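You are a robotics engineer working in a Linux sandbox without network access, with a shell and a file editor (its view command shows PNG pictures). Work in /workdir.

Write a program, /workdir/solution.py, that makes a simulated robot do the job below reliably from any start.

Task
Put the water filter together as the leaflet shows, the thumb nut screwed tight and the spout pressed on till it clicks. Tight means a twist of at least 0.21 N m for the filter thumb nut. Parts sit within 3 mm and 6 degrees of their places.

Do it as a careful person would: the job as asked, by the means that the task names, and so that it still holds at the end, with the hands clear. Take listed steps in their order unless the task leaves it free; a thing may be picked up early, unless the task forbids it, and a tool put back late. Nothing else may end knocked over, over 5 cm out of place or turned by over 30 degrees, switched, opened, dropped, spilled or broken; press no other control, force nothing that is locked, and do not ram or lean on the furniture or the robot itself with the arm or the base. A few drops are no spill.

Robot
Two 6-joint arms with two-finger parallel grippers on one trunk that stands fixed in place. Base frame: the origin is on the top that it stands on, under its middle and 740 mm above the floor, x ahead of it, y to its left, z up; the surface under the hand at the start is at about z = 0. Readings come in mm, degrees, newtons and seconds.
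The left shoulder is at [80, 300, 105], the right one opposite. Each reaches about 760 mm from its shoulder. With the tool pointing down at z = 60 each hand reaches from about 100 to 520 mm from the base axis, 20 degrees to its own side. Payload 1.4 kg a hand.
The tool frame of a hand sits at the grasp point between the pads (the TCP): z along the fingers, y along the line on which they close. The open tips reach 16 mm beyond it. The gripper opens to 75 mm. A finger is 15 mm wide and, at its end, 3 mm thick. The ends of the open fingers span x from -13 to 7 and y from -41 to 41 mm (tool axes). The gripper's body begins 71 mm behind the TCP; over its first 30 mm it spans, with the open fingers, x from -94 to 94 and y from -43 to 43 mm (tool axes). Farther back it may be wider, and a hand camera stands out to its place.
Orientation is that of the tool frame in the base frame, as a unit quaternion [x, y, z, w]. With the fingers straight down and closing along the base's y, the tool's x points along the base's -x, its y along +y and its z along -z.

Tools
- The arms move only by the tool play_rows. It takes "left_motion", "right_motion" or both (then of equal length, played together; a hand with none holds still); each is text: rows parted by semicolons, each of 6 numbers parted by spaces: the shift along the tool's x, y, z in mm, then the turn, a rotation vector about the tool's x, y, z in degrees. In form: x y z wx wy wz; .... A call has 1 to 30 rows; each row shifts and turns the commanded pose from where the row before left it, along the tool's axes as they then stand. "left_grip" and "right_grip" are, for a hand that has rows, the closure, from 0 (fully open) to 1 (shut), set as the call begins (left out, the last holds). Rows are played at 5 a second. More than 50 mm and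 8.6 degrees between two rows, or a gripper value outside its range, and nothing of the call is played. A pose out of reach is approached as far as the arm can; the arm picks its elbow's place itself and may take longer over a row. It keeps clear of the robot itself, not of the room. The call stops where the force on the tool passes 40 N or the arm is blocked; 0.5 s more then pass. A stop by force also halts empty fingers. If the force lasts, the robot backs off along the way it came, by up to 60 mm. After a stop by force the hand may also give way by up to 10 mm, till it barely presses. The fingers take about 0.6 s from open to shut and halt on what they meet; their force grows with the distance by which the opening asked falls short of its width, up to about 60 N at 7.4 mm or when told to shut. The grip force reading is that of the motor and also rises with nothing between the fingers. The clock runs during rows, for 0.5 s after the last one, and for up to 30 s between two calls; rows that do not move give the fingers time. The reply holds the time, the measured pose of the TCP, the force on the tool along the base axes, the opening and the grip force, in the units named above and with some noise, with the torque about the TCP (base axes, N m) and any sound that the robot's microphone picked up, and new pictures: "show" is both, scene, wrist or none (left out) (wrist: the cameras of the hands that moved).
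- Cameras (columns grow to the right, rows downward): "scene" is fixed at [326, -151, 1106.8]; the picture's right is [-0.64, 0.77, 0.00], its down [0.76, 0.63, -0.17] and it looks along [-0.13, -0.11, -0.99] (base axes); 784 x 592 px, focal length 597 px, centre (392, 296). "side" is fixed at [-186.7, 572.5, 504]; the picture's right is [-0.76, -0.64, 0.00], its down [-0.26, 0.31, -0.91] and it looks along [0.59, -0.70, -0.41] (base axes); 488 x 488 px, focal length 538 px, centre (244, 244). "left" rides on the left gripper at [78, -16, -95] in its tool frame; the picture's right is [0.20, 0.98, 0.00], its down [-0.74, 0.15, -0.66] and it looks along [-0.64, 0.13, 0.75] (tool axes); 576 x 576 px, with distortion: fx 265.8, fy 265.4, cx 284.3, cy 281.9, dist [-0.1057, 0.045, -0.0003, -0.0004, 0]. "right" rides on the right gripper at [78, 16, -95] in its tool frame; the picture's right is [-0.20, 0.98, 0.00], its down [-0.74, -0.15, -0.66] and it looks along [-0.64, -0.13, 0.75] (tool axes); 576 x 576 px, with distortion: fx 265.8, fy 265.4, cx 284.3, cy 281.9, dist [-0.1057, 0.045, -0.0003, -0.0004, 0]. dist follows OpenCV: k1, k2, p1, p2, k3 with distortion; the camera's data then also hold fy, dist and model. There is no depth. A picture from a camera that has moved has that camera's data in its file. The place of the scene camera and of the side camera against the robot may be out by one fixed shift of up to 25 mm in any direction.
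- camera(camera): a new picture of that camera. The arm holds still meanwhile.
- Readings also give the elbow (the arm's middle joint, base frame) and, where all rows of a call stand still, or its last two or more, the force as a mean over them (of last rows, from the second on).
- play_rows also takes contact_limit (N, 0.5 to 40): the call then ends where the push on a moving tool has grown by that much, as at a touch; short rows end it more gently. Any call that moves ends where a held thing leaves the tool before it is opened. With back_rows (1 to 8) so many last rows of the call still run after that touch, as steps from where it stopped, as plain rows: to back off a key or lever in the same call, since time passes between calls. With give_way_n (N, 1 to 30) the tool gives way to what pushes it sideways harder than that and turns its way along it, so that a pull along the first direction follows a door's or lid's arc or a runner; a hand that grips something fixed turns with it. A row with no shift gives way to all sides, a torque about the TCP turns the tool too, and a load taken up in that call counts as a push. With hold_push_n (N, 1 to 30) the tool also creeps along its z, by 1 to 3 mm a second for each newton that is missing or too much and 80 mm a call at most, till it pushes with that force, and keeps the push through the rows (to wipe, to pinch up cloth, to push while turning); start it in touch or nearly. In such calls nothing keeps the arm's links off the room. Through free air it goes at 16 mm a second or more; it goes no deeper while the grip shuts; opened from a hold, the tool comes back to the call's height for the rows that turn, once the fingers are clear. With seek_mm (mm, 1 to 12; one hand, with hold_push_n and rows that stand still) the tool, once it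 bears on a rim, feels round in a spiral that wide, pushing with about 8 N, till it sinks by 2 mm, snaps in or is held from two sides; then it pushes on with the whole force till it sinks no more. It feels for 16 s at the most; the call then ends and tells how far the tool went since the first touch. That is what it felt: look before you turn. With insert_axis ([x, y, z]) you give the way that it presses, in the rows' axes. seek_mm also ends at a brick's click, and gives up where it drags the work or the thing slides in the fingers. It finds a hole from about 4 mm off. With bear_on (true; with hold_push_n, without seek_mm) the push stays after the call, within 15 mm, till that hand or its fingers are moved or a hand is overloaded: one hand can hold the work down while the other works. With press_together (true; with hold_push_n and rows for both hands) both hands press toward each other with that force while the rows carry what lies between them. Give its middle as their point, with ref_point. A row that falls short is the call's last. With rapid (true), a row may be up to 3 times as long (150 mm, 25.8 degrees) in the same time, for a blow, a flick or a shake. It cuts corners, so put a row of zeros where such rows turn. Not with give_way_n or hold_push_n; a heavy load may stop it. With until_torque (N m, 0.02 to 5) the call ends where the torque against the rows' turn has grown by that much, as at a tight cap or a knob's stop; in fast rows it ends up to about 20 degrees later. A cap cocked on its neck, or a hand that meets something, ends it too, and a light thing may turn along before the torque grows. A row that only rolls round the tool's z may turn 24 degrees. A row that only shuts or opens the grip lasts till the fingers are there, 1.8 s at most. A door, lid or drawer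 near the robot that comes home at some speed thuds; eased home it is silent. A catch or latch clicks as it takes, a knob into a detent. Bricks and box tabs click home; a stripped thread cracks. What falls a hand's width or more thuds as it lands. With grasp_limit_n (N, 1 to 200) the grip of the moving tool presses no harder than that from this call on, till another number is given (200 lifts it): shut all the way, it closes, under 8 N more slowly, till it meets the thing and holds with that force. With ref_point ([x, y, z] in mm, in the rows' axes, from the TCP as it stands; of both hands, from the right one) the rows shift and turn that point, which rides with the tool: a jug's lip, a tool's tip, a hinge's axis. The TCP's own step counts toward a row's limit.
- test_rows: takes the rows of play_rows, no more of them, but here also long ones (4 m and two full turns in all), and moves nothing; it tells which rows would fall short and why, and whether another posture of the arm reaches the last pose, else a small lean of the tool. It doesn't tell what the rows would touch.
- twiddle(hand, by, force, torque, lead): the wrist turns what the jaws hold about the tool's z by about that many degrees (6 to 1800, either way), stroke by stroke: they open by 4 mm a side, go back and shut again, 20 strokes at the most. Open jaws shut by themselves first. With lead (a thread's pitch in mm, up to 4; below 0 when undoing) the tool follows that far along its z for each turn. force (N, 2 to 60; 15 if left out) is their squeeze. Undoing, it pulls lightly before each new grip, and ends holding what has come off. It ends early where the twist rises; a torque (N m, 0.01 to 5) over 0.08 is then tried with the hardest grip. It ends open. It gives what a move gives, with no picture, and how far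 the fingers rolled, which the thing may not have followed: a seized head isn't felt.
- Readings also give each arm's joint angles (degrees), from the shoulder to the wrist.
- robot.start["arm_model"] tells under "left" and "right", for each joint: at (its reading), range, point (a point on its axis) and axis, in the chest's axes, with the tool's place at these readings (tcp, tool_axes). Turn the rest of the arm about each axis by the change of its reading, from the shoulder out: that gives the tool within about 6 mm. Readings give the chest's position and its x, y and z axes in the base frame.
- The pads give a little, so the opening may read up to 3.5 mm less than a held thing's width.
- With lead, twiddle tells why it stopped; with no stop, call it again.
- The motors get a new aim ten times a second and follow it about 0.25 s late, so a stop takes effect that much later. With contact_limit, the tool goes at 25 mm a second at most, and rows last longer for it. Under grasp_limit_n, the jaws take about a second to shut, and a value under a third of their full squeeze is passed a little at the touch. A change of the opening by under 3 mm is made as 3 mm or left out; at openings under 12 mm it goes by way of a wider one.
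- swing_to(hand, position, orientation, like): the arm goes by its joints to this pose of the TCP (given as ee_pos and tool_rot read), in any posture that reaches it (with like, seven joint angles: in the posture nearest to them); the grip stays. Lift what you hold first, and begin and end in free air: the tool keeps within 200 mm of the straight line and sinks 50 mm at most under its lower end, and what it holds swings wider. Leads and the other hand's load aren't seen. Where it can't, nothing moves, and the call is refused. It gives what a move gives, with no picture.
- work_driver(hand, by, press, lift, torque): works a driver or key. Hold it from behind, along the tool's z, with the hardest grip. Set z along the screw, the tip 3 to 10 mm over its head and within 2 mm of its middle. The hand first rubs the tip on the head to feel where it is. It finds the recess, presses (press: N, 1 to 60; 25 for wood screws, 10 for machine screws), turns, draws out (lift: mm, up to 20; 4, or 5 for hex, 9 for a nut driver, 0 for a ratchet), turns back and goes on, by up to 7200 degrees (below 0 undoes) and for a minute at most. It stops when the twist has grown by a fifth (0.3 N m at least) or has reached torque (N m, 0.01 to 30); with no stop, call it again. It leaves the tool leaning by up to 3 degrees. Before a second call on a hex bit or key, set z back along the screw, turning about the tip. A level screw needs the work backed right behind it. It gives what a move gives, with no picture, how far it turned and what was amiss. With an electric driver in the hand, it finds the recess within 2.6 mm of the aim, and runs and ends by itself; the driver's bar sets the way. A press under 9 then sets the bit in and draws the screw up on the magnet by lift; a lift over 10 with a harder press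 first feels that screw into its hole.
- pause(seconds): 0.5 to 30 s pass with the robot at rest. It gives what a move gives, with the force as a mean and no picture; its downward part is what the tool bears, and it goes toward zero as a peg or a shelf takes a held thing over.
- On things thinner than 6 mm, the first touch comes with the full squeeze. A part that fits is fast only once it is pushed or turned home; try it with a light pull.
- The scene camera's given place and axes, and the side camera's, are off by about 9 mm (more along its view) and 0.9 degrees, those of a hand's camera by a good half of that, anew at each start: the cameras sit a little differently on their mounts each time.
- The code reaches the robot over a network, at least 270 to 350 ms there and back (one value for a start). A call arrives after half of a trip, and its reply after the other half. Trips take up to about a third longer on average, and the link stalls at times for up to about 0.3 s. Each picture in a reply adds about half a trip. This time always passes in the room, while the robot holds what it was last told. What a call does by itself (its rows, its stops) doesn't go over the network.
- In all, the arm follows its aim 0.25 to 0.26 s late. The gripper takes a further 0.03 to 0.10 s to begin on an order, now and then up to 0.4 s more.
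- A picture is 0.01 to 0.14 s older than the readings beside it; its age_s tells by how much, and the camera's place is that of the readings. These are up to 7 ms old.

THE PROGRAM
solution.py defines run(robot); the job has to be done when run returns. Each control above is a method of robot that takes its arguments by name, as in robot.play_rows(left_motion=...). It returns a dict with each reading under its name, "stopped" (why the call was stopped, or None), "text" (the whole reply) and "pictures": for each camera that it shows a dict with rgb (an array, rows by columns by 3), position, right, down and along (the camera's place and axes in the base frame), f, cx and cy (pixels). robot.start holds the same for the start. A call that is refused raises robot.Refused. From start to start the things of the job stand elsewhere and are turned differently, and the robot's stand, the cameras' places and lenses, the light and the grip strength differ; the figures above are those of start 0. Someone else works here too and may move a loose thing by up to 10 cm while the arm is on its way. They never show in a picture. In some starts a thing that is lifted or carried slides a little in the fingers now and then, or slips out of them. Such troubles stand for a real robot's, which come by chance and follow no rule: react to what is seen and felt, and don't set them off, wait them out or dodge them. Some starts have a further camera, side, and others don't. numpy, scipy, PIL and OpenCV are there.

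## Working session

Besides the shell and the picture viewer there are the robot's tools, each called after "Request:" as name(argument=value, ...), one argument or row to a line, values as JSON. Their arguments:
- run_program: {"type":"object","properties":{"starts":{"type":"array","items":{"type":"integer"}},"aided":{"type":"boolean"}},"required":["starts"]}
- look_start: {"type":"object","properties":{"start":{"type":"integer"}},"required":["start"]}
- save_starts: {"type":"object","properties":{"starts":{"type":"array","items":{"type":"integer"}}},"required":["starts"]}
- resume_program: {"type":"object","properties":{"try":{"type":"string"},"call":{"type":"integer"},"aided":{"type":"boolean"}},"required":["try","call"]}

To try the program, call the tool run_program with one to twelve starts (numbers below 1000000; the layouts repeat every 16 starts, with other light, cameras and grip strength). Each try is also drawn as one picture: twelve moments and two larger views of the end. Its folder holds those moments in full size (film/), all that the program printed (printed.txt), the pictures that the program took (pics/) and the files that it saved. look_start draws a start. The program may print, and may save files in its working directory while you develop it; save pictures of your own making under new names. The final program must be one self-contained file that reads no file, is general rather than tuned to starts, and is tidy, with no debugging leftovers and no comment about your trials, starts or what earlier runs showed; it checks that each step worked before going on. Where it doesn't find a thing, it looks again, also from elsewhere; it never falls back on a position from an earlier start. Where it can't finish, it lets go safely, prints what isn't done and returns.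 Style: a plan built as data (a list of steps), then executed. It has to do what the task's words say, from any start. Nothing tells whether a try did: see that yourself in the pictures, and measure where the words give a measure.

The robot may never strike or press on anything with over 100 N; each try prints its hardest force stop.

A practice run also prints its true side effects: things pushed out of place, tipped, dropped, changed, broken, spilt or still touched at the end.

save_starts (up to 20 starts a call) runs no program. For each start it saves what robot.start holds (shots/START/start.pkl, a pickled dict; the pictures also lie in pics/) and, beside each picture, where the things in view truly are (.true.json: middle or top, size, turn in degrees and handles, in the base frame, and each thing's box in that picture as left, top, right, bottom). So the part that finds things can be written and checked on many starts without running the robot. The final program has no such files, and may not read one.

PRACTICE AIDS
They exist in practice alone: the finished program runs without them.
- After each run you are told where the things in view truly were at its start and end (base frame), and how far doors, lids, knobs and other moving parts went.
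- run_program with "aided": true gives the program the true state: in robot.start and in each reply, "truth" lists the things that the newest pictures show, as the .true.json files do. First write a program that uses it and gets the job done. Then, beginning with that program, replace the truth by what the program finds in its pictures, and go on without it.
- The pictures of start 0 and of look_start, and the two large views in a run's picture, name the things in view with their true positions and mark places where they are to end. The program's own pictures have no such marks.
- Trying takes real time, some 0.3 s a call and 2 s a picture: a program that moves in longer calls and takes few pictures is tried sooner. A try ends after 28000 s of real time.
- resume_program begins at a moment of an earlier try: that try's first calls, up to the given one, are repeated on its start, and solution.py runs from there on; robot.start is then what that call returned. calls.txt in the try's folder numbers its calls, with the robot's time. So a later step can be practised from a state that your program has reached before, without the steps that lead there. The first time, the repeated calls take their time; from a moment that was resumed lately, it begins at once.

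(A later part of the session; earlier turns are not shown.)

Request:
run_program(
  starts=[147,145,150,152,153,154,155,157,160,161,163,164],
)

```text
start 147: the program ran to its end; ended at 1037 s after 377 calls; force stops 0; side effects: none; picture: runs/055_start147/film.png
truly, at the start (base frame, mm): filter base middle [326.0, 80.0, 82.0], turned 178.0 degrees; seal ring middle [206.0, 420.0, 15.0], turned -76.0 degrees; strainer disc middle [260.0, -172.0, 17.0], turned -90.0 degrees; carbon cartridge middle [380.0, -240.0, 21.0], turned -90.0 degrees; strainer disc middle [260.0, -240.0, 17.0], turned -90.0 degrees; resin cartridge middle [380.0, -308.0, 21.0], turned -90.0 degrees; strainer disc middle [260.0, -308.0, 17.0], turned -90.0 degrees; mineral cartridge middle [380.0, -172.0, 21.0], turned -90.0 degrees; filter sleeve middle [361.0, 457.0, 64.0], turned -76.0 degrees; filter lid middle [291.0, 384.0, 14.0], turned -76.0 degrees; filter thumb nut middle [231.0, 313.0, 16.0], turned -76.0 degrees; filter spout middle [366.0, 340.0, 66.0], turned -166.0 degrees; cartridge tray middle [330.0, -240.0, 9.0], turned -90.0 degrees; housing tray middle [291.0, 384.0, 10.0], turned -76.0 degrees; filter leaflet middle [569.0, 158.0, 133.0], turned -90.0 degrees; small yellow t-shirt middle [326.0, -488.0, 36.0], its own corners (two of the hem, then the upper outer ends) [[301.0, -536.0, 5.0], [309.0, -468.0, 5.0], [294.0, -404.0, 5.0], [367.0, -533.0, 5.0]], the middle of its top edge [344.0, -428.0, 40.0], 19% lying open
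truly, at the end (base frame, mm): filter base middle [326.0, 80.0, 82.0], turned 178.0 degrees; seal ring middle [347.0, 78.0, 24.0], turned -130.0 degrees; strainer disc middle [346.0, 79.0, 26.0], turned -58.0 degrees; carbon cartridge middle [346.0, 79.0, 44.0], turned -49.0 degrees; strainer disc middle [346.0, 79.0, 62.0], turned -52.0 degrees; resin cartridge middle [346.0, 79.0, 81.0], turned -36.0 degrees; strainer disc middle [346.0, 79.0, 99.0], turned -2.0 degrees; mineral cartridge middle [346.0, 79.0, 118.0], turned -71.0 degrees; filter sleeve middle [346.0, 78.0, 84.0], turned -145.0 degrees; filter lid middle [346.0, 79.0, 144.0], turned -107.0 degrees; filter thumb nut middle [346.0, 79.0, 162.0], turned 168.0 degrees; filter spout middle [257.0, 82.0, 86.0], turned 179.0 degrees; housing tray middle [291.0, 384.0, 10.0], turned -76.0 degrees; small yellow t-shirt middle [326.0, -488.0, 36.0], its own corners (two of the hem, then the upper outer ends) [[301.0, -536.0, 5.0], [309.0, -468.0, 5.0], [294.0, -404.0, 5.0], [367.0, -533.0, 5.0]], the middle of its top edge [344.0, -428.0, 40.0], 19% lying open; small washing tub middle [315.0, -480.0, 45.0], turned -90.0 degrees; cartridge tray middle [327.0, -241.0, 9.0], turned -90.0 degrees
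  ! 197 play_rows ["row 1 (row 1: the arm can't take that pose from this posture; short by 0.0 mm and 3.0 degrees)"]
The thumb nut is tight: 0.27 N m.
DONE t 1037

start 145: the program ran to its end; ended at 1030 s after 393 calls; force stops 0; side effects: none; picture: runs/055_start145/film.png
truly, at the start (base frame, mm): filter base middle [333.0, -204.0, 82.0], turned 96.0 degrees; seal ring middle [234.0, 175.0, 15.0], turned -82.0 degrees; strainer disc middle [260.0, -422.0, 17.0], turned -90.0 degrees; carbon cartridge middle [380.0, -490.0, 21.0], turned -90.0 degrees; strainer disc middle [260.0, -490.0, 17.0], turned -90.0 degrees; resin cartridge middle [380.0, -558.0, 21.0], turned -90.0 degrees; strainer disc middle [260.0, -558.0, 17.0], turned -90.0 degrees; mineral cartridge middle [380.0, -422.0, 21.0], turned -90.0 degrees; filter sleeve middle [392.0, 197.0, 64.0], turned -82.0 degrees; filter lid middle [315.0, 131.0, 14.0], turned -82.0 degrees; filter thumb nut middle [249.0, 66.0, 16.0], turned -82.0 degrees; filter spout middle [385.0, 80.0, 66.0], turned -172.0 degrees; small washing tub middle [315.0, -730.0, 45.0], turned -90.0 degrees; small yellow t-shirt middle [326.0, -738.0, 36.0], its own corners (two of the hem, then the upper outer ends) [[301.0, -786.0, 5.0], [309.0, -718.0, 5.0], [294.0, -654.0, 5.0], [367.0, -783.0, 5.0]], the middle of its top edge [344.0, -678.0, 40.0], 19% lying open; housing tray middle [315.0, 131.0, 10.0], turned -82.0 degrees; cartridge tray middle [330.0, -490.0, 9.0], turned -90.0 degrees
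truly, at the end (base frame, mm): filter base middle [333.0, -204.0, 82.0], turned 95.0 degrees; seal ring middle [335.0, -224.0, 24.0], turned -134.0 degrees; strainer disc middle [334.0, -224.0, 26.0], turned -42.0 degrees; carbon cartridge middle [334.0, -224.0, 44.0], turned -30.0 degrees; strainer disc middle [334.0, -224.0, 62.0], turned -27.0 degrees; resin cartridge middle [334.0, -224.0, 81.0], turned -31.0 degrees; strainer disc middle [334.0, -224.0, 99.0], turned -33.0 degrees; mineral cartridge middle [334.0, -224.0, 118.0], turned -53.0 degrees; filter sleeve middle [336.0, -224.0, 84.0], turned -125.0 degrees; filter lid middle [335.0, -224.0, 144.0], turned -127.0 degrees; filter thumb nut middle [335.0, -224.0, 162.0], turned 177.0 degrees; filter spout middle [327.0, -135.0, 86.0], turned 94.0 degrees; cartridge tray middle [330.0, -490.0, 9.0], turned -90.0 degrees; housing tray middle [315.0, 131.0, 10.0], turned -82.0 degrees; small washing tub middle [315.0, -730.0, 45.0], turned -90.0 degrees; small yellow t-shirt middle [326.0, -738.0, 36.0], its own corners (two of the hem, then the upper outer ends) [[301.0, -786.0, 5.0], [309.0, -718.0, 5.0], [294.0, -654.0, 5.0], [367.0, -783.0, 5.0]], the middle of its top edge [344.0, -678.0, 40.0], 19% lying open
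screw the thumb nut tight: the nut is not between the fingers
The thumb nut is tight: 0.33 N m.
DONE t 1029

start 150: the program ran to its end; ended at 743 s after 237 calls; force stops 0; side effects: none; picture: runs/055_start150/film.png
truly, at the start (base frame, mm): filter base middle [347.0, -240.0, 82.0], turned -119.0 degrees; seal ring middle [197.0, 116.0, 15.0], turned -74.0 degrees; strainer disc middle [260.0, -472.0, 17.0], turned -90.0 degrees; carbon cartridge middle [380.0, -540.0, 21.0], turned -90.0 degrees; strainer disc middle [260.0, -540.0, 17.0], turned -90.0 degrees; resin cartridge middle [380.0, -608.0, 21.0], turned -90.0 degrees; strainer disc middle [260.0, -608.0, 17.0], turned -90.0 degrees; mineral cartridge middle [380.0, -472.0, 21.0], turned -90.0 degrees; filter sleeve middle [351.0, 161.0, 64.0], turned -74.0 degrees; filter lid middle [285.0, 84.0, 14.0], turned -74.0 degrees; filter thumb nut middle [228.0, 10.0, 16.0], turned -74.0 degrees; filter spout middle [362.0, 44.0, 66.0], turned -164.0 degrees; cartridge tray middle [330.0, -540.0, 9.0], turned -90.0 degrees; housing tray middle [285.0, 84.0, 10.0], turned -74.0 degrees; small washing tub middle [315.0, -780.0, 45.0], turned -90.0 degrees; small yellow t-shirt middle [326.0, -788.0, 36.0], its own corners (two of the hem, then the upper outer ends) [[301.0, -836.0, 5.0], [309.0, -768.0, 5.0], [294.0, -704.0, 5.0], [367.0, -833.0, 5.0]], the middle of its top edge [344.0, -728.0, 40.0], 19% lying open
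truly, at the end (base frame, mm): filter base middle [347.0, -240.0, 82.0], turned -119.0 degrees; seal ring middle [356.0, -222.0, 24.0], turned -125.0 degrees; strainer disc middle [357.0, -223.0, 25.0], turned -33.0 degrees; carbon cartridge middle [357.0, -222.0, 44.0], turned -29.0 degrees; strainer disc middle [357.0, -222.0, 62.0], turned -25.0 degrees; resin cartridge middle [357.0, -222.0, 81.0], turned -31.0 degrees; strainer disc middle [356.0, -222.0, 99.0], turned -19.0 degrees; mineral cartridge middle [331.0, -464.0, 21.0], turned -91.0 degrees; filter sleeve middle [351.0, 161.0, 64.0], turned -74.0 degrees; filter lid middle [285.0, 84.0, 14.0], turned -74.0 degrees; filter thumb nut middle [228.0, 10.0, 16.0], turned -74.0 degrees; filter spout middle [362.0, 44.0, 66.0], turned -164.0 degrees; cartridge tray middle [332.0, -539.0, 9.0], turned -90.0 degrees; orange flannel middle [30.0, 652.0, 234.0], its own corners [[26.0, 789.0, 144.0], [20.0, 525.0, 144.0], [31.0, 525.0, 149.0], [39.0, 782.0, 149.0]], 8% lying open; housing tray middle [285.0, 84.0, 10.0], turned -74.0 degrees; small washing tub middle [315.0, -780.0, 45.0], turned -90.0 degrees
fit the mineral cartridge: the mineral cartridge does not show where it was
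fit the mineral cartridge: the mineral cartridge does not show where it was
fit the mineral cartridge: the mineral cartridge does not show where it was
fit the mineral cartridge: the mineral cartridge does not show where it was
fit the mineral cartridge: the mineral cartridge does not show where it was
  ! 199 play_rows ["row 1 (row 1: the arm can't take that pose from this posture; short by 0.0 mm and 3.0 degrees)"]
fit the mineral cartridge: the mineral cartridge does not show where it was
fit the mineral cartridge: the mineral cartridge does not show where it was
STOPPED 7 Trouble('no hand can get at the mineral cartridge')

start 152: the program ran to its end; ended at 999 s after 374 calls; force stops 0; side effects: none; picture: runs/055_start152/film.png
truly, at the start (base frame, mm): filter base middle [356.0, -237.0, 82.0], turned -90.0 degrees; seal ring middle [247.0, 138.0, 15.0], turned -95.0 degrees; strainer disc middle [260.0, -472.0, 17.0], turned -90.0 degrees; carbon cartridge middle [380.0, -540.0, 21.0], turned -90.0 degrees; strainer disc middle [260.0, -540.0, 17.0], turned -90.0 degrees; resin cartridge middle [380.0, -608.0, 21.0], turned -90.0 degrees; strainer disc middle [260.0, -608.0, 17.0], turned -90.0 degrees; mineral cartridge middle [380.0, -472.0, 21.0], turned -90.0 degrees; filter sleeve middle [406.0, 125.0, 64.0], turned -95.0 degrees; filter lid middle [317.0, 77.0, 14.0], turned -95.0 degrees; filter thumb nut middle [238.0, 28.0, 16.0], turned -95.0 degrees; filter spout middle [374.0, 12.0, 66.0], turned 175.0 degrees; cartridge tray middle [330.0, -540.0, 9.0], turned -90.0 degrees; small washing tub middle [315.0, -780.0, 45.0], turned -90.0 degrees; small yellow t-shirt middle [326.0, -788.0, 36.0], its own corners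 (two of the hem, then the upper outer ends) [[301.0, -836.0, 5.0], [309.0, -768.0, 5.0], [294.0, -704.0, 5.0], [367.0, -833.0, 5.0]], the middle of its top edge [344.0, -728.0, 40.0], 19% lying open; housing tray middle [317.0, 77.0, 10.0], turned -95.0 degrees
truly, at the end (base frame, mm): filter base middle [356.0, -237.0, 82.0], turned -90.0 degrees; seal ring middle [356.0, -216.0, 24.0], turned -145.0 degrees; strainer disc middle [355.0, -217.0, 26.0], turned -31.0 degrees; carbon cartridge middle [356.0, -217.0, 44.0], turned -35.0 degrees; strainer disc middle [355.0, -217.0, 62.0], turned -26.0 degrees; resin cartridge middle [356.0, -217.0, 81.0], turned -29.0 degrees; strainer disc middle [355.0, -217.0, 99.0], turned -15.0 degrees; mineral cartridge middle [355.0, -217.0, 118.0], turned -45.0 degrees; filter sleeve middle [356.0, -218.0, 84.0], turned -132.0 degrees; filter lid middle [356.0, -217.0, 144.0], turned -138.0 degrees; filter thumb nut middle [356.0, -217.0, 162.0], turned 175.0 degrees; filter spout middle [356.0, -307.0, 86.0], turned -89.0 degrees; cartridge tray middle [332.0, -539.0, 9.0], turned -90.0 degrees; housing tray middle [317.0, 77.0, 10.0], turned -95.0 degrees; small washing tub middle [315.0, -780.0, 45.0], turned -90.0 degrees; small yellow t-shirt middle [326.0, -788.0, 36.0], its own corners (two of the hem, then the upper outer ends) [[301.0, -836.0, 5.0], [309.0, -768.0, 5.0], [294.0, -704.0, 5.0], [367.0, -833.0, 5.0]], the middle of its top edge [344.0, -728.0, 40.0], 19% lying open
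The thumb nut is tight: 0.33 N m.
DONE t 999

start 153: the program ran to its end; ended at 1021 s after 386 calls; force stops 0; side effects: none; picture: runs/055_start153/film.png
truly, at the start (base frame, mm): filter base middle [305.0, -233.0, 82.0], turned 83.0 degrees; seal ring middle [158.0, 142.0, 15.0], turned -82.0 degrees; strainer disc middle [210.0, -422.0, 17.0], turned -90.0 degrees; carbon cartridge middle [330.0, -490.0, 21.0], turned -90.0 degrees; strainer disc middle [210.0, -490.0, 17.0], turned -90.0 degrees; resin cartridge middle [330.0, -558.0, 21.0], turned -90.0 degrees; strainer disc middle [210.0, -558.0, 17.0], turned -90.0 degrees; mineral cartridge middle [330.0, -422.0, 21.0], turned -90.0 degrees; filter sleeve middle [316.0, 166.0, 64.0], turned -82.0 degrees; filter lid middle [240.0, 99.0, 14.0], turned -82.0 degrees; filter thumb nut middle [174.0, 34.0, 16.0], turned -82.0 degrees; filter spout middle [311.0, 49.0, 66.0], turned -172.0 degrees; cartridge tray middle [280.0, -490.0, 9.0], turned -90.0 degrees; small washing tub middle [265.0, -730.0, 45.0], turned -90.0 degrees; small yellow t-shirt middle [276.0, -738.0, 36.0], its own corners (two of the hem, then the upper outer ends) [[251.0, -786.0, 5.0], [259.0, -718.0, 5.0], [244.0, -654.0, 5.0], [317.0, -783.0, 5.0]], the middle of its top edge [294.0, -678.0, 40.0], 19% lying open; housing tray middle [240.0, 99.0, 10.0], turned -82.0 degrees
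truly, at the end (base frame, mm): filter base middle [305.0, -233.0, 82.0], turned 82.0 degrees; seal ring middle [303.0, -253.0, 24.0], turned -159.0 degrees; strainer disc middle [302.0, -253.0, 26.0], turned -8.0 degrees; carbon cartridge middle [303.0, -253.0, 44.0], turned -39.0 degrees; strainer disc middle [302.0, -253.0, 62.0], turned -25.0 degrees; resin cartridge middle [302.0, -253.0, 81.0], turned -32.0 degrees; strainer disc middle [302.0, -253.0, 99.0], turned -16.0 degrees; mineral cartridge middle [302.0, -253.0, 118.0], turned -47.0 degrees; filter sleeve middle [303.0, -252.0, 84.0], turned -140.0 degrees; filter lid middle [303.0, -253.0, 144.0], turned -149.0 degrees; filter thumb nut middle [302.0, -253.0, 162.0], turned 168.0 degrees; filter spout middle [315.0, -164.0, 86.0], turned 81.0 degrees; cartridge tray middle [280.0, -490.0, 9.0], turned -90.0 degrees; small washing tub middle [265.0, -730.0, 45.0], turned -90.0 degrees; small yellow t-shirt middle [276.0, -738.0, 36.0], its own corners (two of the hem, then the upper outer ends) [[251.0, -786.0, 5.0], [259.0, -718.0, 5.0], [244.0, -654.0, 5.0], [317.0, -783.0, 5.0]], the middle of its top edge [294.0, -678.0, 40.0], 19% lying open; housing tray middle [240.0, 99.0, 10.0], turned -82.0 degrees
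fit the mineral cartridge: the mineral cartridge does not show where it was
The thumb nut is tight: 0.36 N m.
DONE t 1021

start 154: the program ran to its end; ended at 1076 s after 386 calls; force stops 0; side effects: none; picture: runs/055_start154/film.png
truly, at the start (base frame, mm): filter base middle [277.0, -211.0, 82.0], turned -43.0 degrees; seal ring middle [195.0, 160.0, 15.0], turned -93.0 degrees; strainer disc middle [210.0, -422.0, 17.0], turned -90.0 degrees; carbon cartridge middle [330.0, -490.0, 21.0], turned -90.0 degrees; strainer disc middle [210.0, -490.0, 17.0], turned -90.0 degrees; resin cartridge middle [330.0, -558.0, 21.0], turned -90.0 degrees; strainer disc middle [210.0, -558.0, 17.0], turned -90.0 degrees; mineral cartridge middle [330.0, -422.0, 21.0], turned -90.0 degrees; filter sleeve middle [355.0, 152.0, 64.0], turned -93.0 degrees; filter lid middle [267.0, 101.0, 14.0], turned -93.0 degrees; filter thumb nut middle [190.0, 50.0, 16.0], turned -93.0 degrees; filter spout middle [327.0, 38.0, 66.0], turned 177.0 degrees; cartridge tray middle [280.0, -490.0, 9.0], turned -90.0 degrees; housing tray middle [267.0, 101.0, 10.0], turned -93.0 degrees; small washing tub middle [265.0, -730.0, 45.0], turned -90.0 degrees; small yellow t-shirt middle [276.0, -738.0, 36.0], its own corners (two of the hem, then the upper outer ends) [[251.0, -786.0, 5.0], [259.0, -718.0, 5.0], [244.0, -654.0, 5.0], [317.0, -783.0, 5.0]], the middle of its top edge [294.0, -678.0, 40.0], 19% lying open
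truly, at the end (base frame, mm): filter base middle [276.0, -211.0, 82.0], turned -43.0 degrees; seal ring middle [262.0, -196.0, 24.0], turned -144.0 degrees; strainer disc middle [262.0, -197.0, 26.0], turned -2.0 degrees; carbon cartridge middle [262.0, -197.0, 44.0], turned -22.0 degrees; strainer disc middle [262.0, -197.0, 62.0], turned -13.0 degrees; resin cartridge middle [262.0, -197.0, 81.0], turned -22.0 degrees; strainer disc middle [262.0, -197.0, 99.0], turned -3.0 degrees; mineral cartridge middle [261.0, -197.0, 118.0], turned -36.0 degrees; filter sleeve middle [262.0, -196.0, 84.0], turned -127.0 degrees; filter lid middle [262.0, -197.0, 144.0], turned -130.0 degrees; filter thumb nut middle [262.0, -197.0, 162.0], turned 164.0 degrees; filter spout middle [327.0, -258.0, 86.0], turned -43.0 degrees; cartridge tray middle [281.0, -489.0, 9.0], turned -90.0 degrees; small washing tub middle [265.0, -730.0, 45.0], turned -90.0 degrees; small yellow t-shirt middle [276.0, -738.0, 36.0], its own corners (two of the hem, then the upper outer ends) [[251.0, -786.0, 5.0], [259.0, -718.0, 5.0], [244.0, -654.0, 5.0], [317.0, -783.0, 5.0]], the middle of its top edge [294.0, -678.0, 40.0], 19% lying open; housing tray middle [267.0, 101.0, 10.0], turned -93.0 degrees
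The thumb nut is tight: 0.35 N m.
DONE t 1076

start 155: the program ran to its end; ended at 1046 s after 402 calls; force stops 0; side effects: none; picture: runs/055_start155/film.png
truly, at the start (base frame, mm): filter base middle [382.0, -215.0, 82.0], turned 82.0 degrees; seal ring middle [217.0, 241.0, 15.0], turned -101.0 degrees; strainer disc middle [260.0, -372.0, 17.0], turned -90.0 degrees; carbon cartridge middle [380.0, -440.0, 21.0], turned -90.0 degrees; strainer disc middle [260.0, -440.0, 17.0], turned -90.0 degrees; resin cartridge middle [380.0, -508.0, 21.0], turned -90.0 degrees; strainer disc middle [260.0, -508.0, 17.0], turned -90.0 degrees; mineral cartridge middle [380.0, -372.0, 21.0], turned -90.0 degrees; filter sleeve middle [374.0, 211.0, 64.0], turned -101.0 degrees; filter lid middle [280.0, 173.0, 14.0], turned -101.0 degrees; filter thumb nut middle [196.0, 133.0, 16.0], turned -101.0 degrees; filter spout middle [330.0, 102.0, 66.0], turned 169.0 degrees; housing tray middle [280.0, 173.0, 10.0], turned -101.0 degrees; cartridge tray middle [330.0, -440.0, 9.0], turned -90.0 degrees; filter leaflet middle [597.0, -111.0, 133.0], turned -90.0 degrees; small washing tub middle [315.0, -680.0, 45.0], turned -90.0 degrees
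truly, at the end (base frame, mm): filter base middle [383.0, -215.0, 82.0], turned 82.0 degrees; seal ring middle [380.0, -235.0, 24.0], turned -171.0 degrees; strainer disc middle [380.0, -235.0, 26.0], turned -48.0 degrees; carbon cartridge middle [379.0, -235.0, 44.0], turned -58.0 degrees; strainer disc middle [379.0, -235.0, 62.0], turned -46.0 degrees; resin cartridge middle [380.0, -235.0, 81.0], turned -45.0 degrees; strainer disc middle [379.0, -235.0, 99.0], turned -32.0 degrees; mineral cartridge middle [379.0, -235.0, 118.0], turned -68.0 degrees; filter sleeve middle [379.0, -234.0, 84.0], turned -141.0 degrees; filter lid middle [379.0, -235.0, 144.0], turned -161.0 degrees; filter thumb nut middle [380.0, -235.0, 162.0], turned 128.0 degrees; filter spout middle [393.0, -147.0, 86.0], turned 81.0 degrees; cartridge tray middle [331.0, -439.0, 9.0], turned -90.0 degrees; housing tray middle [280.0, 173.0, 10.0], turned -101.0 degrees; small washing tub middle [315.0, -680.0, 45.0], turned -90.0 degrees; small yellow t-shirt middle [326.0, -688.0, 36.0], its own corners (two of the hem, then the upper outer ends) [[301.0, -736.0, 5.0], [309.0, -668.0, 5.0], [294.0, -604.0, 5.0], [367.0, -733.0, 5.0]], the middle of its top edge [344.0, -628.0, 40.0], 19% lying open
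The thumb nut is tight: 0.40 N m.
DONE t 1046

start 157: the program ran to its end; ended at 969 s after 365 calls; force stops 0; side effects: none; picture: runs/055_start157/film.png
truly, at the start (base frame, mm): filter base middle [321.0, -220.0, 82.0], turned -171.0 degrees; seal ring middle [217.0, 210.0, 15.0], turned -98.0 degrees; strainer disc middle [260.0, -372.0, 17.0], turned -90.0 degrees; carbon cartridge middle [380.0, -440.0, 21.0], turned -90.0 degrees; strainer disc middle [260.0, -440.0, 17.0], turned -90.0 degrees; resin cartridge middle [380.0, -508.0, 21.0], turned -90.0 degrees; strainer disc middle [260.0, -508.0, 17.0], turned -90.0 degrees; mineral cartridge middle [380.0, -372.0, 21.0], turned -90.0 degrees; filter sleeve middle [375.0, 188.0, 64.0], turned -98.0 degrees; filter lid middle [283.0, 145.0, 14.0], turned -98.0 degrees; filter thumb nut middle [201.0, 101.0, 16.0], turned -98.0 degrees; filter spout middle [337.0, 77.0, 66.0], turned 172.0 degrees; cartridge tray middle [330.0, -440.0, 9.0], turned -90.0 degrees; housing tray middle [283.0, 145.0, 10.0], turned -98.0 degrees; filter leaflet middle [588.0, -161.0, 133.0], turned -92.0 degrees; small washing tub middle [315.0, -680.0, 45.0], turned -90.0 degrees
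truly, at the end (base frame, mm): filter base middle [322.0, -219.0, 82.0], turned -171.0 degrees; seal ring middle [342.0, -216.0, 24.0], turned -153.0 degrees; strainer disc middle [341.0, -216.0, 26.0], turned -41.0 degrees; carbon cartridge middle [342.0, -217.0, 44.0], turned -45.0 degrees; strainer disc middle [341.0, -216.0, 62.0], turned -29.0 degrees; resin cartridge middle [341.0, -216.0, 81.0], turned -38.0 degrees; strainer disc middle [341.0, -217.0, 99.0], turned -25.0 degrees; mineral cartridge middle [341.0, -216.0, 118.0], turned -57.0 degrees; filter sleeve middle [342.0, -216.0, 84.0], turned -143.0 degrees; filter lid middle [341.0, -216.0, 144.0], turned -154.0 degrees; filter thumb nut middle [341.0, -216.0, 162.0], turned 149.0 degrees; filter spout middle [253.0, -230.0, 86.0], turned -172.0 degrees; cartridge tray middle [331.0, -439.0, 9.0], turned -90.0 degrees; housing tray middle [283.0, 145.0, 10.0], turned -98.0 degrees; small washing tub middle [315.0, -680.0, 45.0], turned -90.0 degrees; small yellow t-shirt middle [326.0, -688.0, 36.0], its own corners (two of the hem, then the upper outer ends) [[301.0, -736.0, 5.0], [309.0, -668.0, 5.0], [294.0, -604.0, 5.0], [367.0, -733.0, 5.0]], the middle of its top edge [344.0, -628.0, 40.0], 19% lying open
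The thumb nut is tight: 0.31 N m.
DONE t 969

start 160: the program ran to its end; ended at 1059 s after 403 calls; force stops 0; side effects: none; picture: runs/055_start160/film.png
truly, at the start (base frame, mm): filter base middle [348.0, -243.0, 82.0], turned -57.0 degrees; seal ring middle [220.0, 124.0, 15.0], turned -89.0 degrees; strainer disc middle [260.0, -472.0, 17.0], turned -90.0 degrees; carbon cartridge middle [380.0, -540.0, 21.0], turned -90.0 degrees; strainer disc middle [260.0, -540.0, 17.0], turned -90.0 degrees; resin cartridge middle [380.0, -608.0, 21.0], turned -90.0 degrees; strainer disc middle [260.0, -608.0, 17.0], turned -90.0 degrees; mineral cartridge middle [380.0, -472.0, 21.0], turned -90.0 degrees; filter sleeve middle [380.0, 127.0, 64.0], turned -89.0 degrees; filter lid middle [296.0, 70.0, 14.0], turned -89.0 degrees; filter thumb nut middle [222.0, 14.0, 16.0], turned -89.0 degrees; filter spout middle [360.0, 12.0, 66.0], turned -179.0 degrees; cartridge tray middle [330.0, -540.0, 9.0], turned -90.0 degrees; small washing tub middle [315.0, -780.0, 45.0], turned -90.0 degrees; small yellow t-shirt middle [326.0, -788.0, 36.0], its own corners (two of the hem, then the upper outer ends) [[301.0, -836.0, 5.0], [309.0, -768.0, 5.0], [294.0, -704.0, 5.0], [367.0, -833.0, 5.0]], the middle of its top edge [344.0, -728.0, 40.0], 19% lying open; housing tray middle [296.0, 70.0, 10.0], turned -89.0 degrees
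truly, at the end (base frame, mm): filter base middle [348.0, -243.0, 82.0], turned -57.0 degrees; seal ring middle [337.0, -226.0, 24.0], turned -144.0 degrees; strainer disc middle [336.0, -226.0, 26.0], turned -31.0 degrees; carbon cartridge middle [336.0, -226.0, 44.0], turned -36.0 degrees; strainer disc middle [337.0, -226.0, 62.0], turned -28.0 degrees; resin cartridge middle [337.0, -226.0, 81.0], turned -29.0 degrees; strainer disc middle [337.0, -226.0, 99.0], turned -16.0 degrees; mineral cartridge middle [337.0, -226.0, 118.0], turned -46.0 degrees; filter sleeve middle [338.0, -226.0, 84.0], turned -130.0 degrees; filter lid middle [337.0, -226.0, 144.0], turned -126.0 degrees; filter thumb nut middle [337.0, -226.0, 162.0], turned 172.0 degrees; filter spout middle [386.0, -301.0, 86.0], turned -55.0 degrees; cartridge tray middle [330.0, -540.0, 9.0], turned -90.0 degrees; orange flannel middle [30.0, 652.0, 234.0], its own corners [[26.0, 789.0, 144.0], [20.0, 525.0, 144.0], [31.0, 525.0, 149.0], [39.0, 782.0, 149.0]], 8% lying open; housing tray middle [296.0, 71.0, 10.0], turned -89.0 degrees; small washing tub middle [315.0, -780.0, 45.0], turned -90.0 degrees
The thumb nut is tight: 0.36 N m.
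DONE t 1059

start 161: the program ran to its end; ended at 1021 s after 393 calls; force stops 0; side effects: none; picture: runs/055_start161/film.png
truly, at the start (base frame, mm): filter base middle [333.0, -204.0, 82.0], turned 96.0 degrees; seal ring middle [234.0, 175.0, 15.0], turned -82.0 degrees; strainer disc middle [260.0, -422.0, 17.0], turned -90.0 degrees; carbon cartridge middle [380.0, -490.0, 21.0], turned -90.0 degrees; strainer disc middle [260.0, -490.0, 17.0], turned -90.0 degrees; resin cartridge middle [380.0, -558.0, 21.0], turned -90.0 degrees; strainer disc middle [260.0, -558.0, 17.0], turned -90.0 degrees; mineral cartridge middle [380.0, -422.0, 21.0], turned -90.0 degrees; filter sleeve middle [392.0, 197.0, 64.0], turned -82.0 degrees; filter lid middle [315.0, 131.0, 14.0], turned -82.0 degrees; filter thumb nut middle [249.0, 66.0, 16.0], turned -82.0 degrees; filter spout middle [385.0, 80.0, 66.0], turned -172.0 degrees; small washing tub middle [315.0, -730.0, 45.0], turned -90.0 degrees; small yellow t-shirt middle [326.0, -738.0, 36.0], its own corners (two of the hem, then the upper outer ends) [[301.0, -786.0, 5.0], [309.0, -718.0, 5.0], [294.0, -654.0, 5.0], [367.0, -783.0, 5.0]], the middle of its top edge [344.0, -678.0, 40.0], 19% lying open; housing tray middle [315.0, 131.0, 10.0], turned -82.0 degrees; cartridge tray middle [330.0, -490.0, 9.0], turned -90.0 degrees
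truly, at the end (base frame, mm): filter base middle [333.0, -204.0, 82.0], turned 95.0 degrees; seal ring middle [335.0, -224.0, 24.0], turned -129.0 degrees; strainer disc middle [335.0, -224.0, 26.0], turned -43.0 degrees; carbon cartridge middle [335.0, -225.0, 44.0], turned -49.0 degrees; strainer disc middle [334.0, -224.0, 62.0], turned -32.0 degrees; resin cartridge middle [335.0, -224.0, 81.0], turned -36.0 degrees; strainer disc middle [334.0, -224.0, 99.0], turned -13.0 degrees; mineral cartridge middle [334.0, -225.0, 118.0], turned -54.0 degrees; filter sleeve middle [335.0, -224.0, 84.0], turned -128.0 degrees; filter lid middle [335.0, -225.0, 144.0], turned -120.0 degrees; filter thumb nut middle [334.0, -224.0, 162.0], turned 178.0 degrees; filter spout middle [327.0, -135.0, 86.0], turned 95.0 degrees; cartridge tray middle [330.0, -490.0, 9.0], turned -90.0 degrees; housing tray middle [315.0, 131.0, 10.0], turned -82.0 degrees; orange flannel middle [30.0, 702.0, 234.0], its own corners [[26.0, 839.0, 144.0], [20.0, 575.0, 144.0], [31.0, 575.0, 149.0], [39.0, 832.0, 149.0]], 8% lying open; small washing tub middle [315.0, -730.0, 45.0], turned -90.0 degrees
The thumb nut is tight: 0.37 N m.
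DONE t 1020

start 163: the program ran to its end; ended at 1067 s after 395 calls; force stops 0; side effects: none; picture: runs/055_start163/film.png
truly, at the start (base frame, mm): filter base middle [326.0, 80.0, 82.0], turned 178.0 degrees; seal ring middle [206.0, 420.0, 15.0], turned -76.0 degrees; strainer disc middle [260.0, -172.0, 17.0], turned -90.0 degrees; carbon cartridge middle [380.0, -240.0, 21.0], turned -90.0 degrees; strainer disc middle [260.0, -240.0, 17.0], turned -90.0 degrees; resin cartridge middle [380.0, -308.0, 21.0], turned -90.0 degrees; strainer disc middle [260.0, -308.0, 17.0], turned -90.0 degrees; mineral cartridge middle [380.0, -172.0, 21.0], turned -90.0 degrees; filter sleeve middle [361.0, 457.0, 64.0], turned -76.0 degrees; filter lid middle [291.0, 384.0, 14.0], turned -76.0 degrees; filter thumb nut middle [231.0, 313.0, 16.0], turned -76.0 degrees; filter spout middle [366.0, 340.0, 66.0], turned -166.0 degrees; cartridge tray middle [330.0, -240.0, 9.0], turned -90.0 degrees; housing tray middle [291.0, 384.0, 10.0], turned -76.0 degrees; filter leaflet middle [569.0, 158.0, 133.0], turned -90.0 degrees; small yellow t-shirt middle [326.0, -488.0, 36.0], its own corners (two of the hem, then the upper outer ends) [[301.0, -536.0, 5.0], [309.0, -468.0, 5.0], [294.0, -404.0, 5.0], [367.0, -533.0, 5.0]], the middle of its top edge [344.0, -428.0, 40.0], 19% lying open
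truly, at the end (base frame, mm): filter base middle [326.0, 80.0, 82.0], turned 178.0 degrees; seal ring middle [346.0, 78.0, 24.0], turned -70.0 degrees; strainer disc middle [346.0, 79.0, 26.0], turned -58.0 degrees; carbon cartridge middle [347.0, 79.0, 44.0], turned -49.0 degrees; strainer disc middle [346.0, 79.0, 62.0], turned -44.0 degrees; resin cartridge middle [347.0, 79.0, 81.0], turned -31.0 degrees; strainer disc middle [346.0, 79.0, 99.0], turned 0.0 degrees; mineral cartridge middle [346.0, 79.0, 118.0], turned -72.0 degrees; filter sleeve middle [346.0, 78.0, 84.0], turned -143.0 degrees; filter lid middle [346.0, 78.0, 144.0], turned -101.0 degrees; filter thumb nut middle [346.0, 79.0, 162.0], turned 164.0 degrees; filter spout middle [257.0, 81.0, 86.0], turned -179.0 degrees; housing tray middle [291.0, 384.0, 10.0], turned -76.0 degrees; small yellow t-shirt middle [326.0, -488.0, 36.0], its own corners (two of the hem, then the upper outer ends) [[301.0, -536.0, 5.0], [309.0, -468.0, 5.0], [294.0, -404.0, 5.0], [367.0, -533.0, 5.0]], the middle of its top edge [344.0, -428.0, 40.0], 19% lying open; small washing tub middle [315.0, -480.0, 45.0], turned -90.0 degrees; cartridge tray middle [330.0, -240.0, 9.0], turned -90.0 degrees
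The thumb nut is tight: 0.32 N m.
DONE t 1066

start 164: the program ran to its end; ended at 1080 s after 401 calls; force stops 0; side effects: none; picture: runs/055_start164/film.png
truly, at the start (base frame, mm): filter base middle [285.0, -258.0, 82.0], turned -4.0 degrees; seal ring middle [138.0, 109.0, 15.0], turned -73.0 degrees; strainer disc middle [210.0, -472.0, 17.0], turned -90.0 degrees; carbon cartridge middle [330.0, -540.0, 21.0], turned -90.0 degrees; strainer disc middle [210.0, -540.0, 17.0], turned -90.0 degrees; resin cartridge middle [330.0, -608.0, 21.0], turned -90.0 degrees; strainer disc middle [210.0, -608.0, 17.0], turned -90.0 degrees; mineral cartridge middle [330.0, -472.0, 21.0], turned -90.0 degrees; filter sleeve middle [291.0, 156.0, 64.0], turned -73.0 degrees; filter lid middle [225.0, 79.0, 14.0], turned -73.0 degrees; filter thumb nut middle [170.0, 4.0, 16.0], turned -73.0 degrees; filter spout middle [303.0, 40.0, 66.0], turned -163.0 degrees; filter leaflet middle [535.0, -339.0, 133.0], turned -88.0 degrees; housing tray middle [225.0, 79.0, 10.0], turned -73.0 degrees; cartridge tray middle [280.0, -540.0, 9.0], turned -90.0 degrees
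truly, at the end (base frame, mm): filter base middle [284.0, -258.0, 82.0], turned -5.0 degrees; seal ring middle [265.0, -256.0, 24.0], turned -130.0 degrees; strainer disc middle [264.0, -256.0, 26.0], turned -30.0 degrees; carbon cartridge middle [265.0, -256.0, 44.0], turned -35.0 degrees; strainer disc middle [265.0, -256.0, 62.0], turned -19.0 degrees; resin cartridge middle [265.0, -256.0, 81.0], turned -24.0 degrees; strainer disc middle [264.0, -256.0, 99.0], turned -13.0 degrees; mineral cartridge middle [264.0, -256.0, 118.0], turned -45.0 degrees; filter sleeve middle [264.0, -256.0, 84.0], turned -129.0 degrees; filter lid middle [265.0, -256.0, 144.0], turned -128.0 degrees; filter thumb nut middle [264.0, -256.0, 162.0], turned -180.0 degrees; filter spout middle [354.0, -263.0, 86.0], turned -4.0 degrees; cartridge tray middle [280.0, -539.0, 9.0], turned -90.0 degrees; orange flannel middle [-20.0, 652.0, 234.0], its own corners [[-24.0, 789.0, 144.0], [-30.0, 525.0, 144.0], [-19.0, 525.0, 149.0], [-11.0, 782.0, 149.0]], 8% lying open; small washing tub middle [265.0, -780.0, 45.0], turned -90.0 degrees; small yellow t-shirt middle [276.0, -788.0, 36.0], its own corners (two of the hem, then the upper outer ends) [[251.0, -836.0, 5.0], [259.0, -768.0, 5.0], [244.0, -704.0, 5.0], [317.0, -833.0, 5.0]], the middle of its top edge [294.0, -728.0, 40.0], 19% lying open
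The thumb nut is tight: 0.30 N m.
DONE t 1080
```

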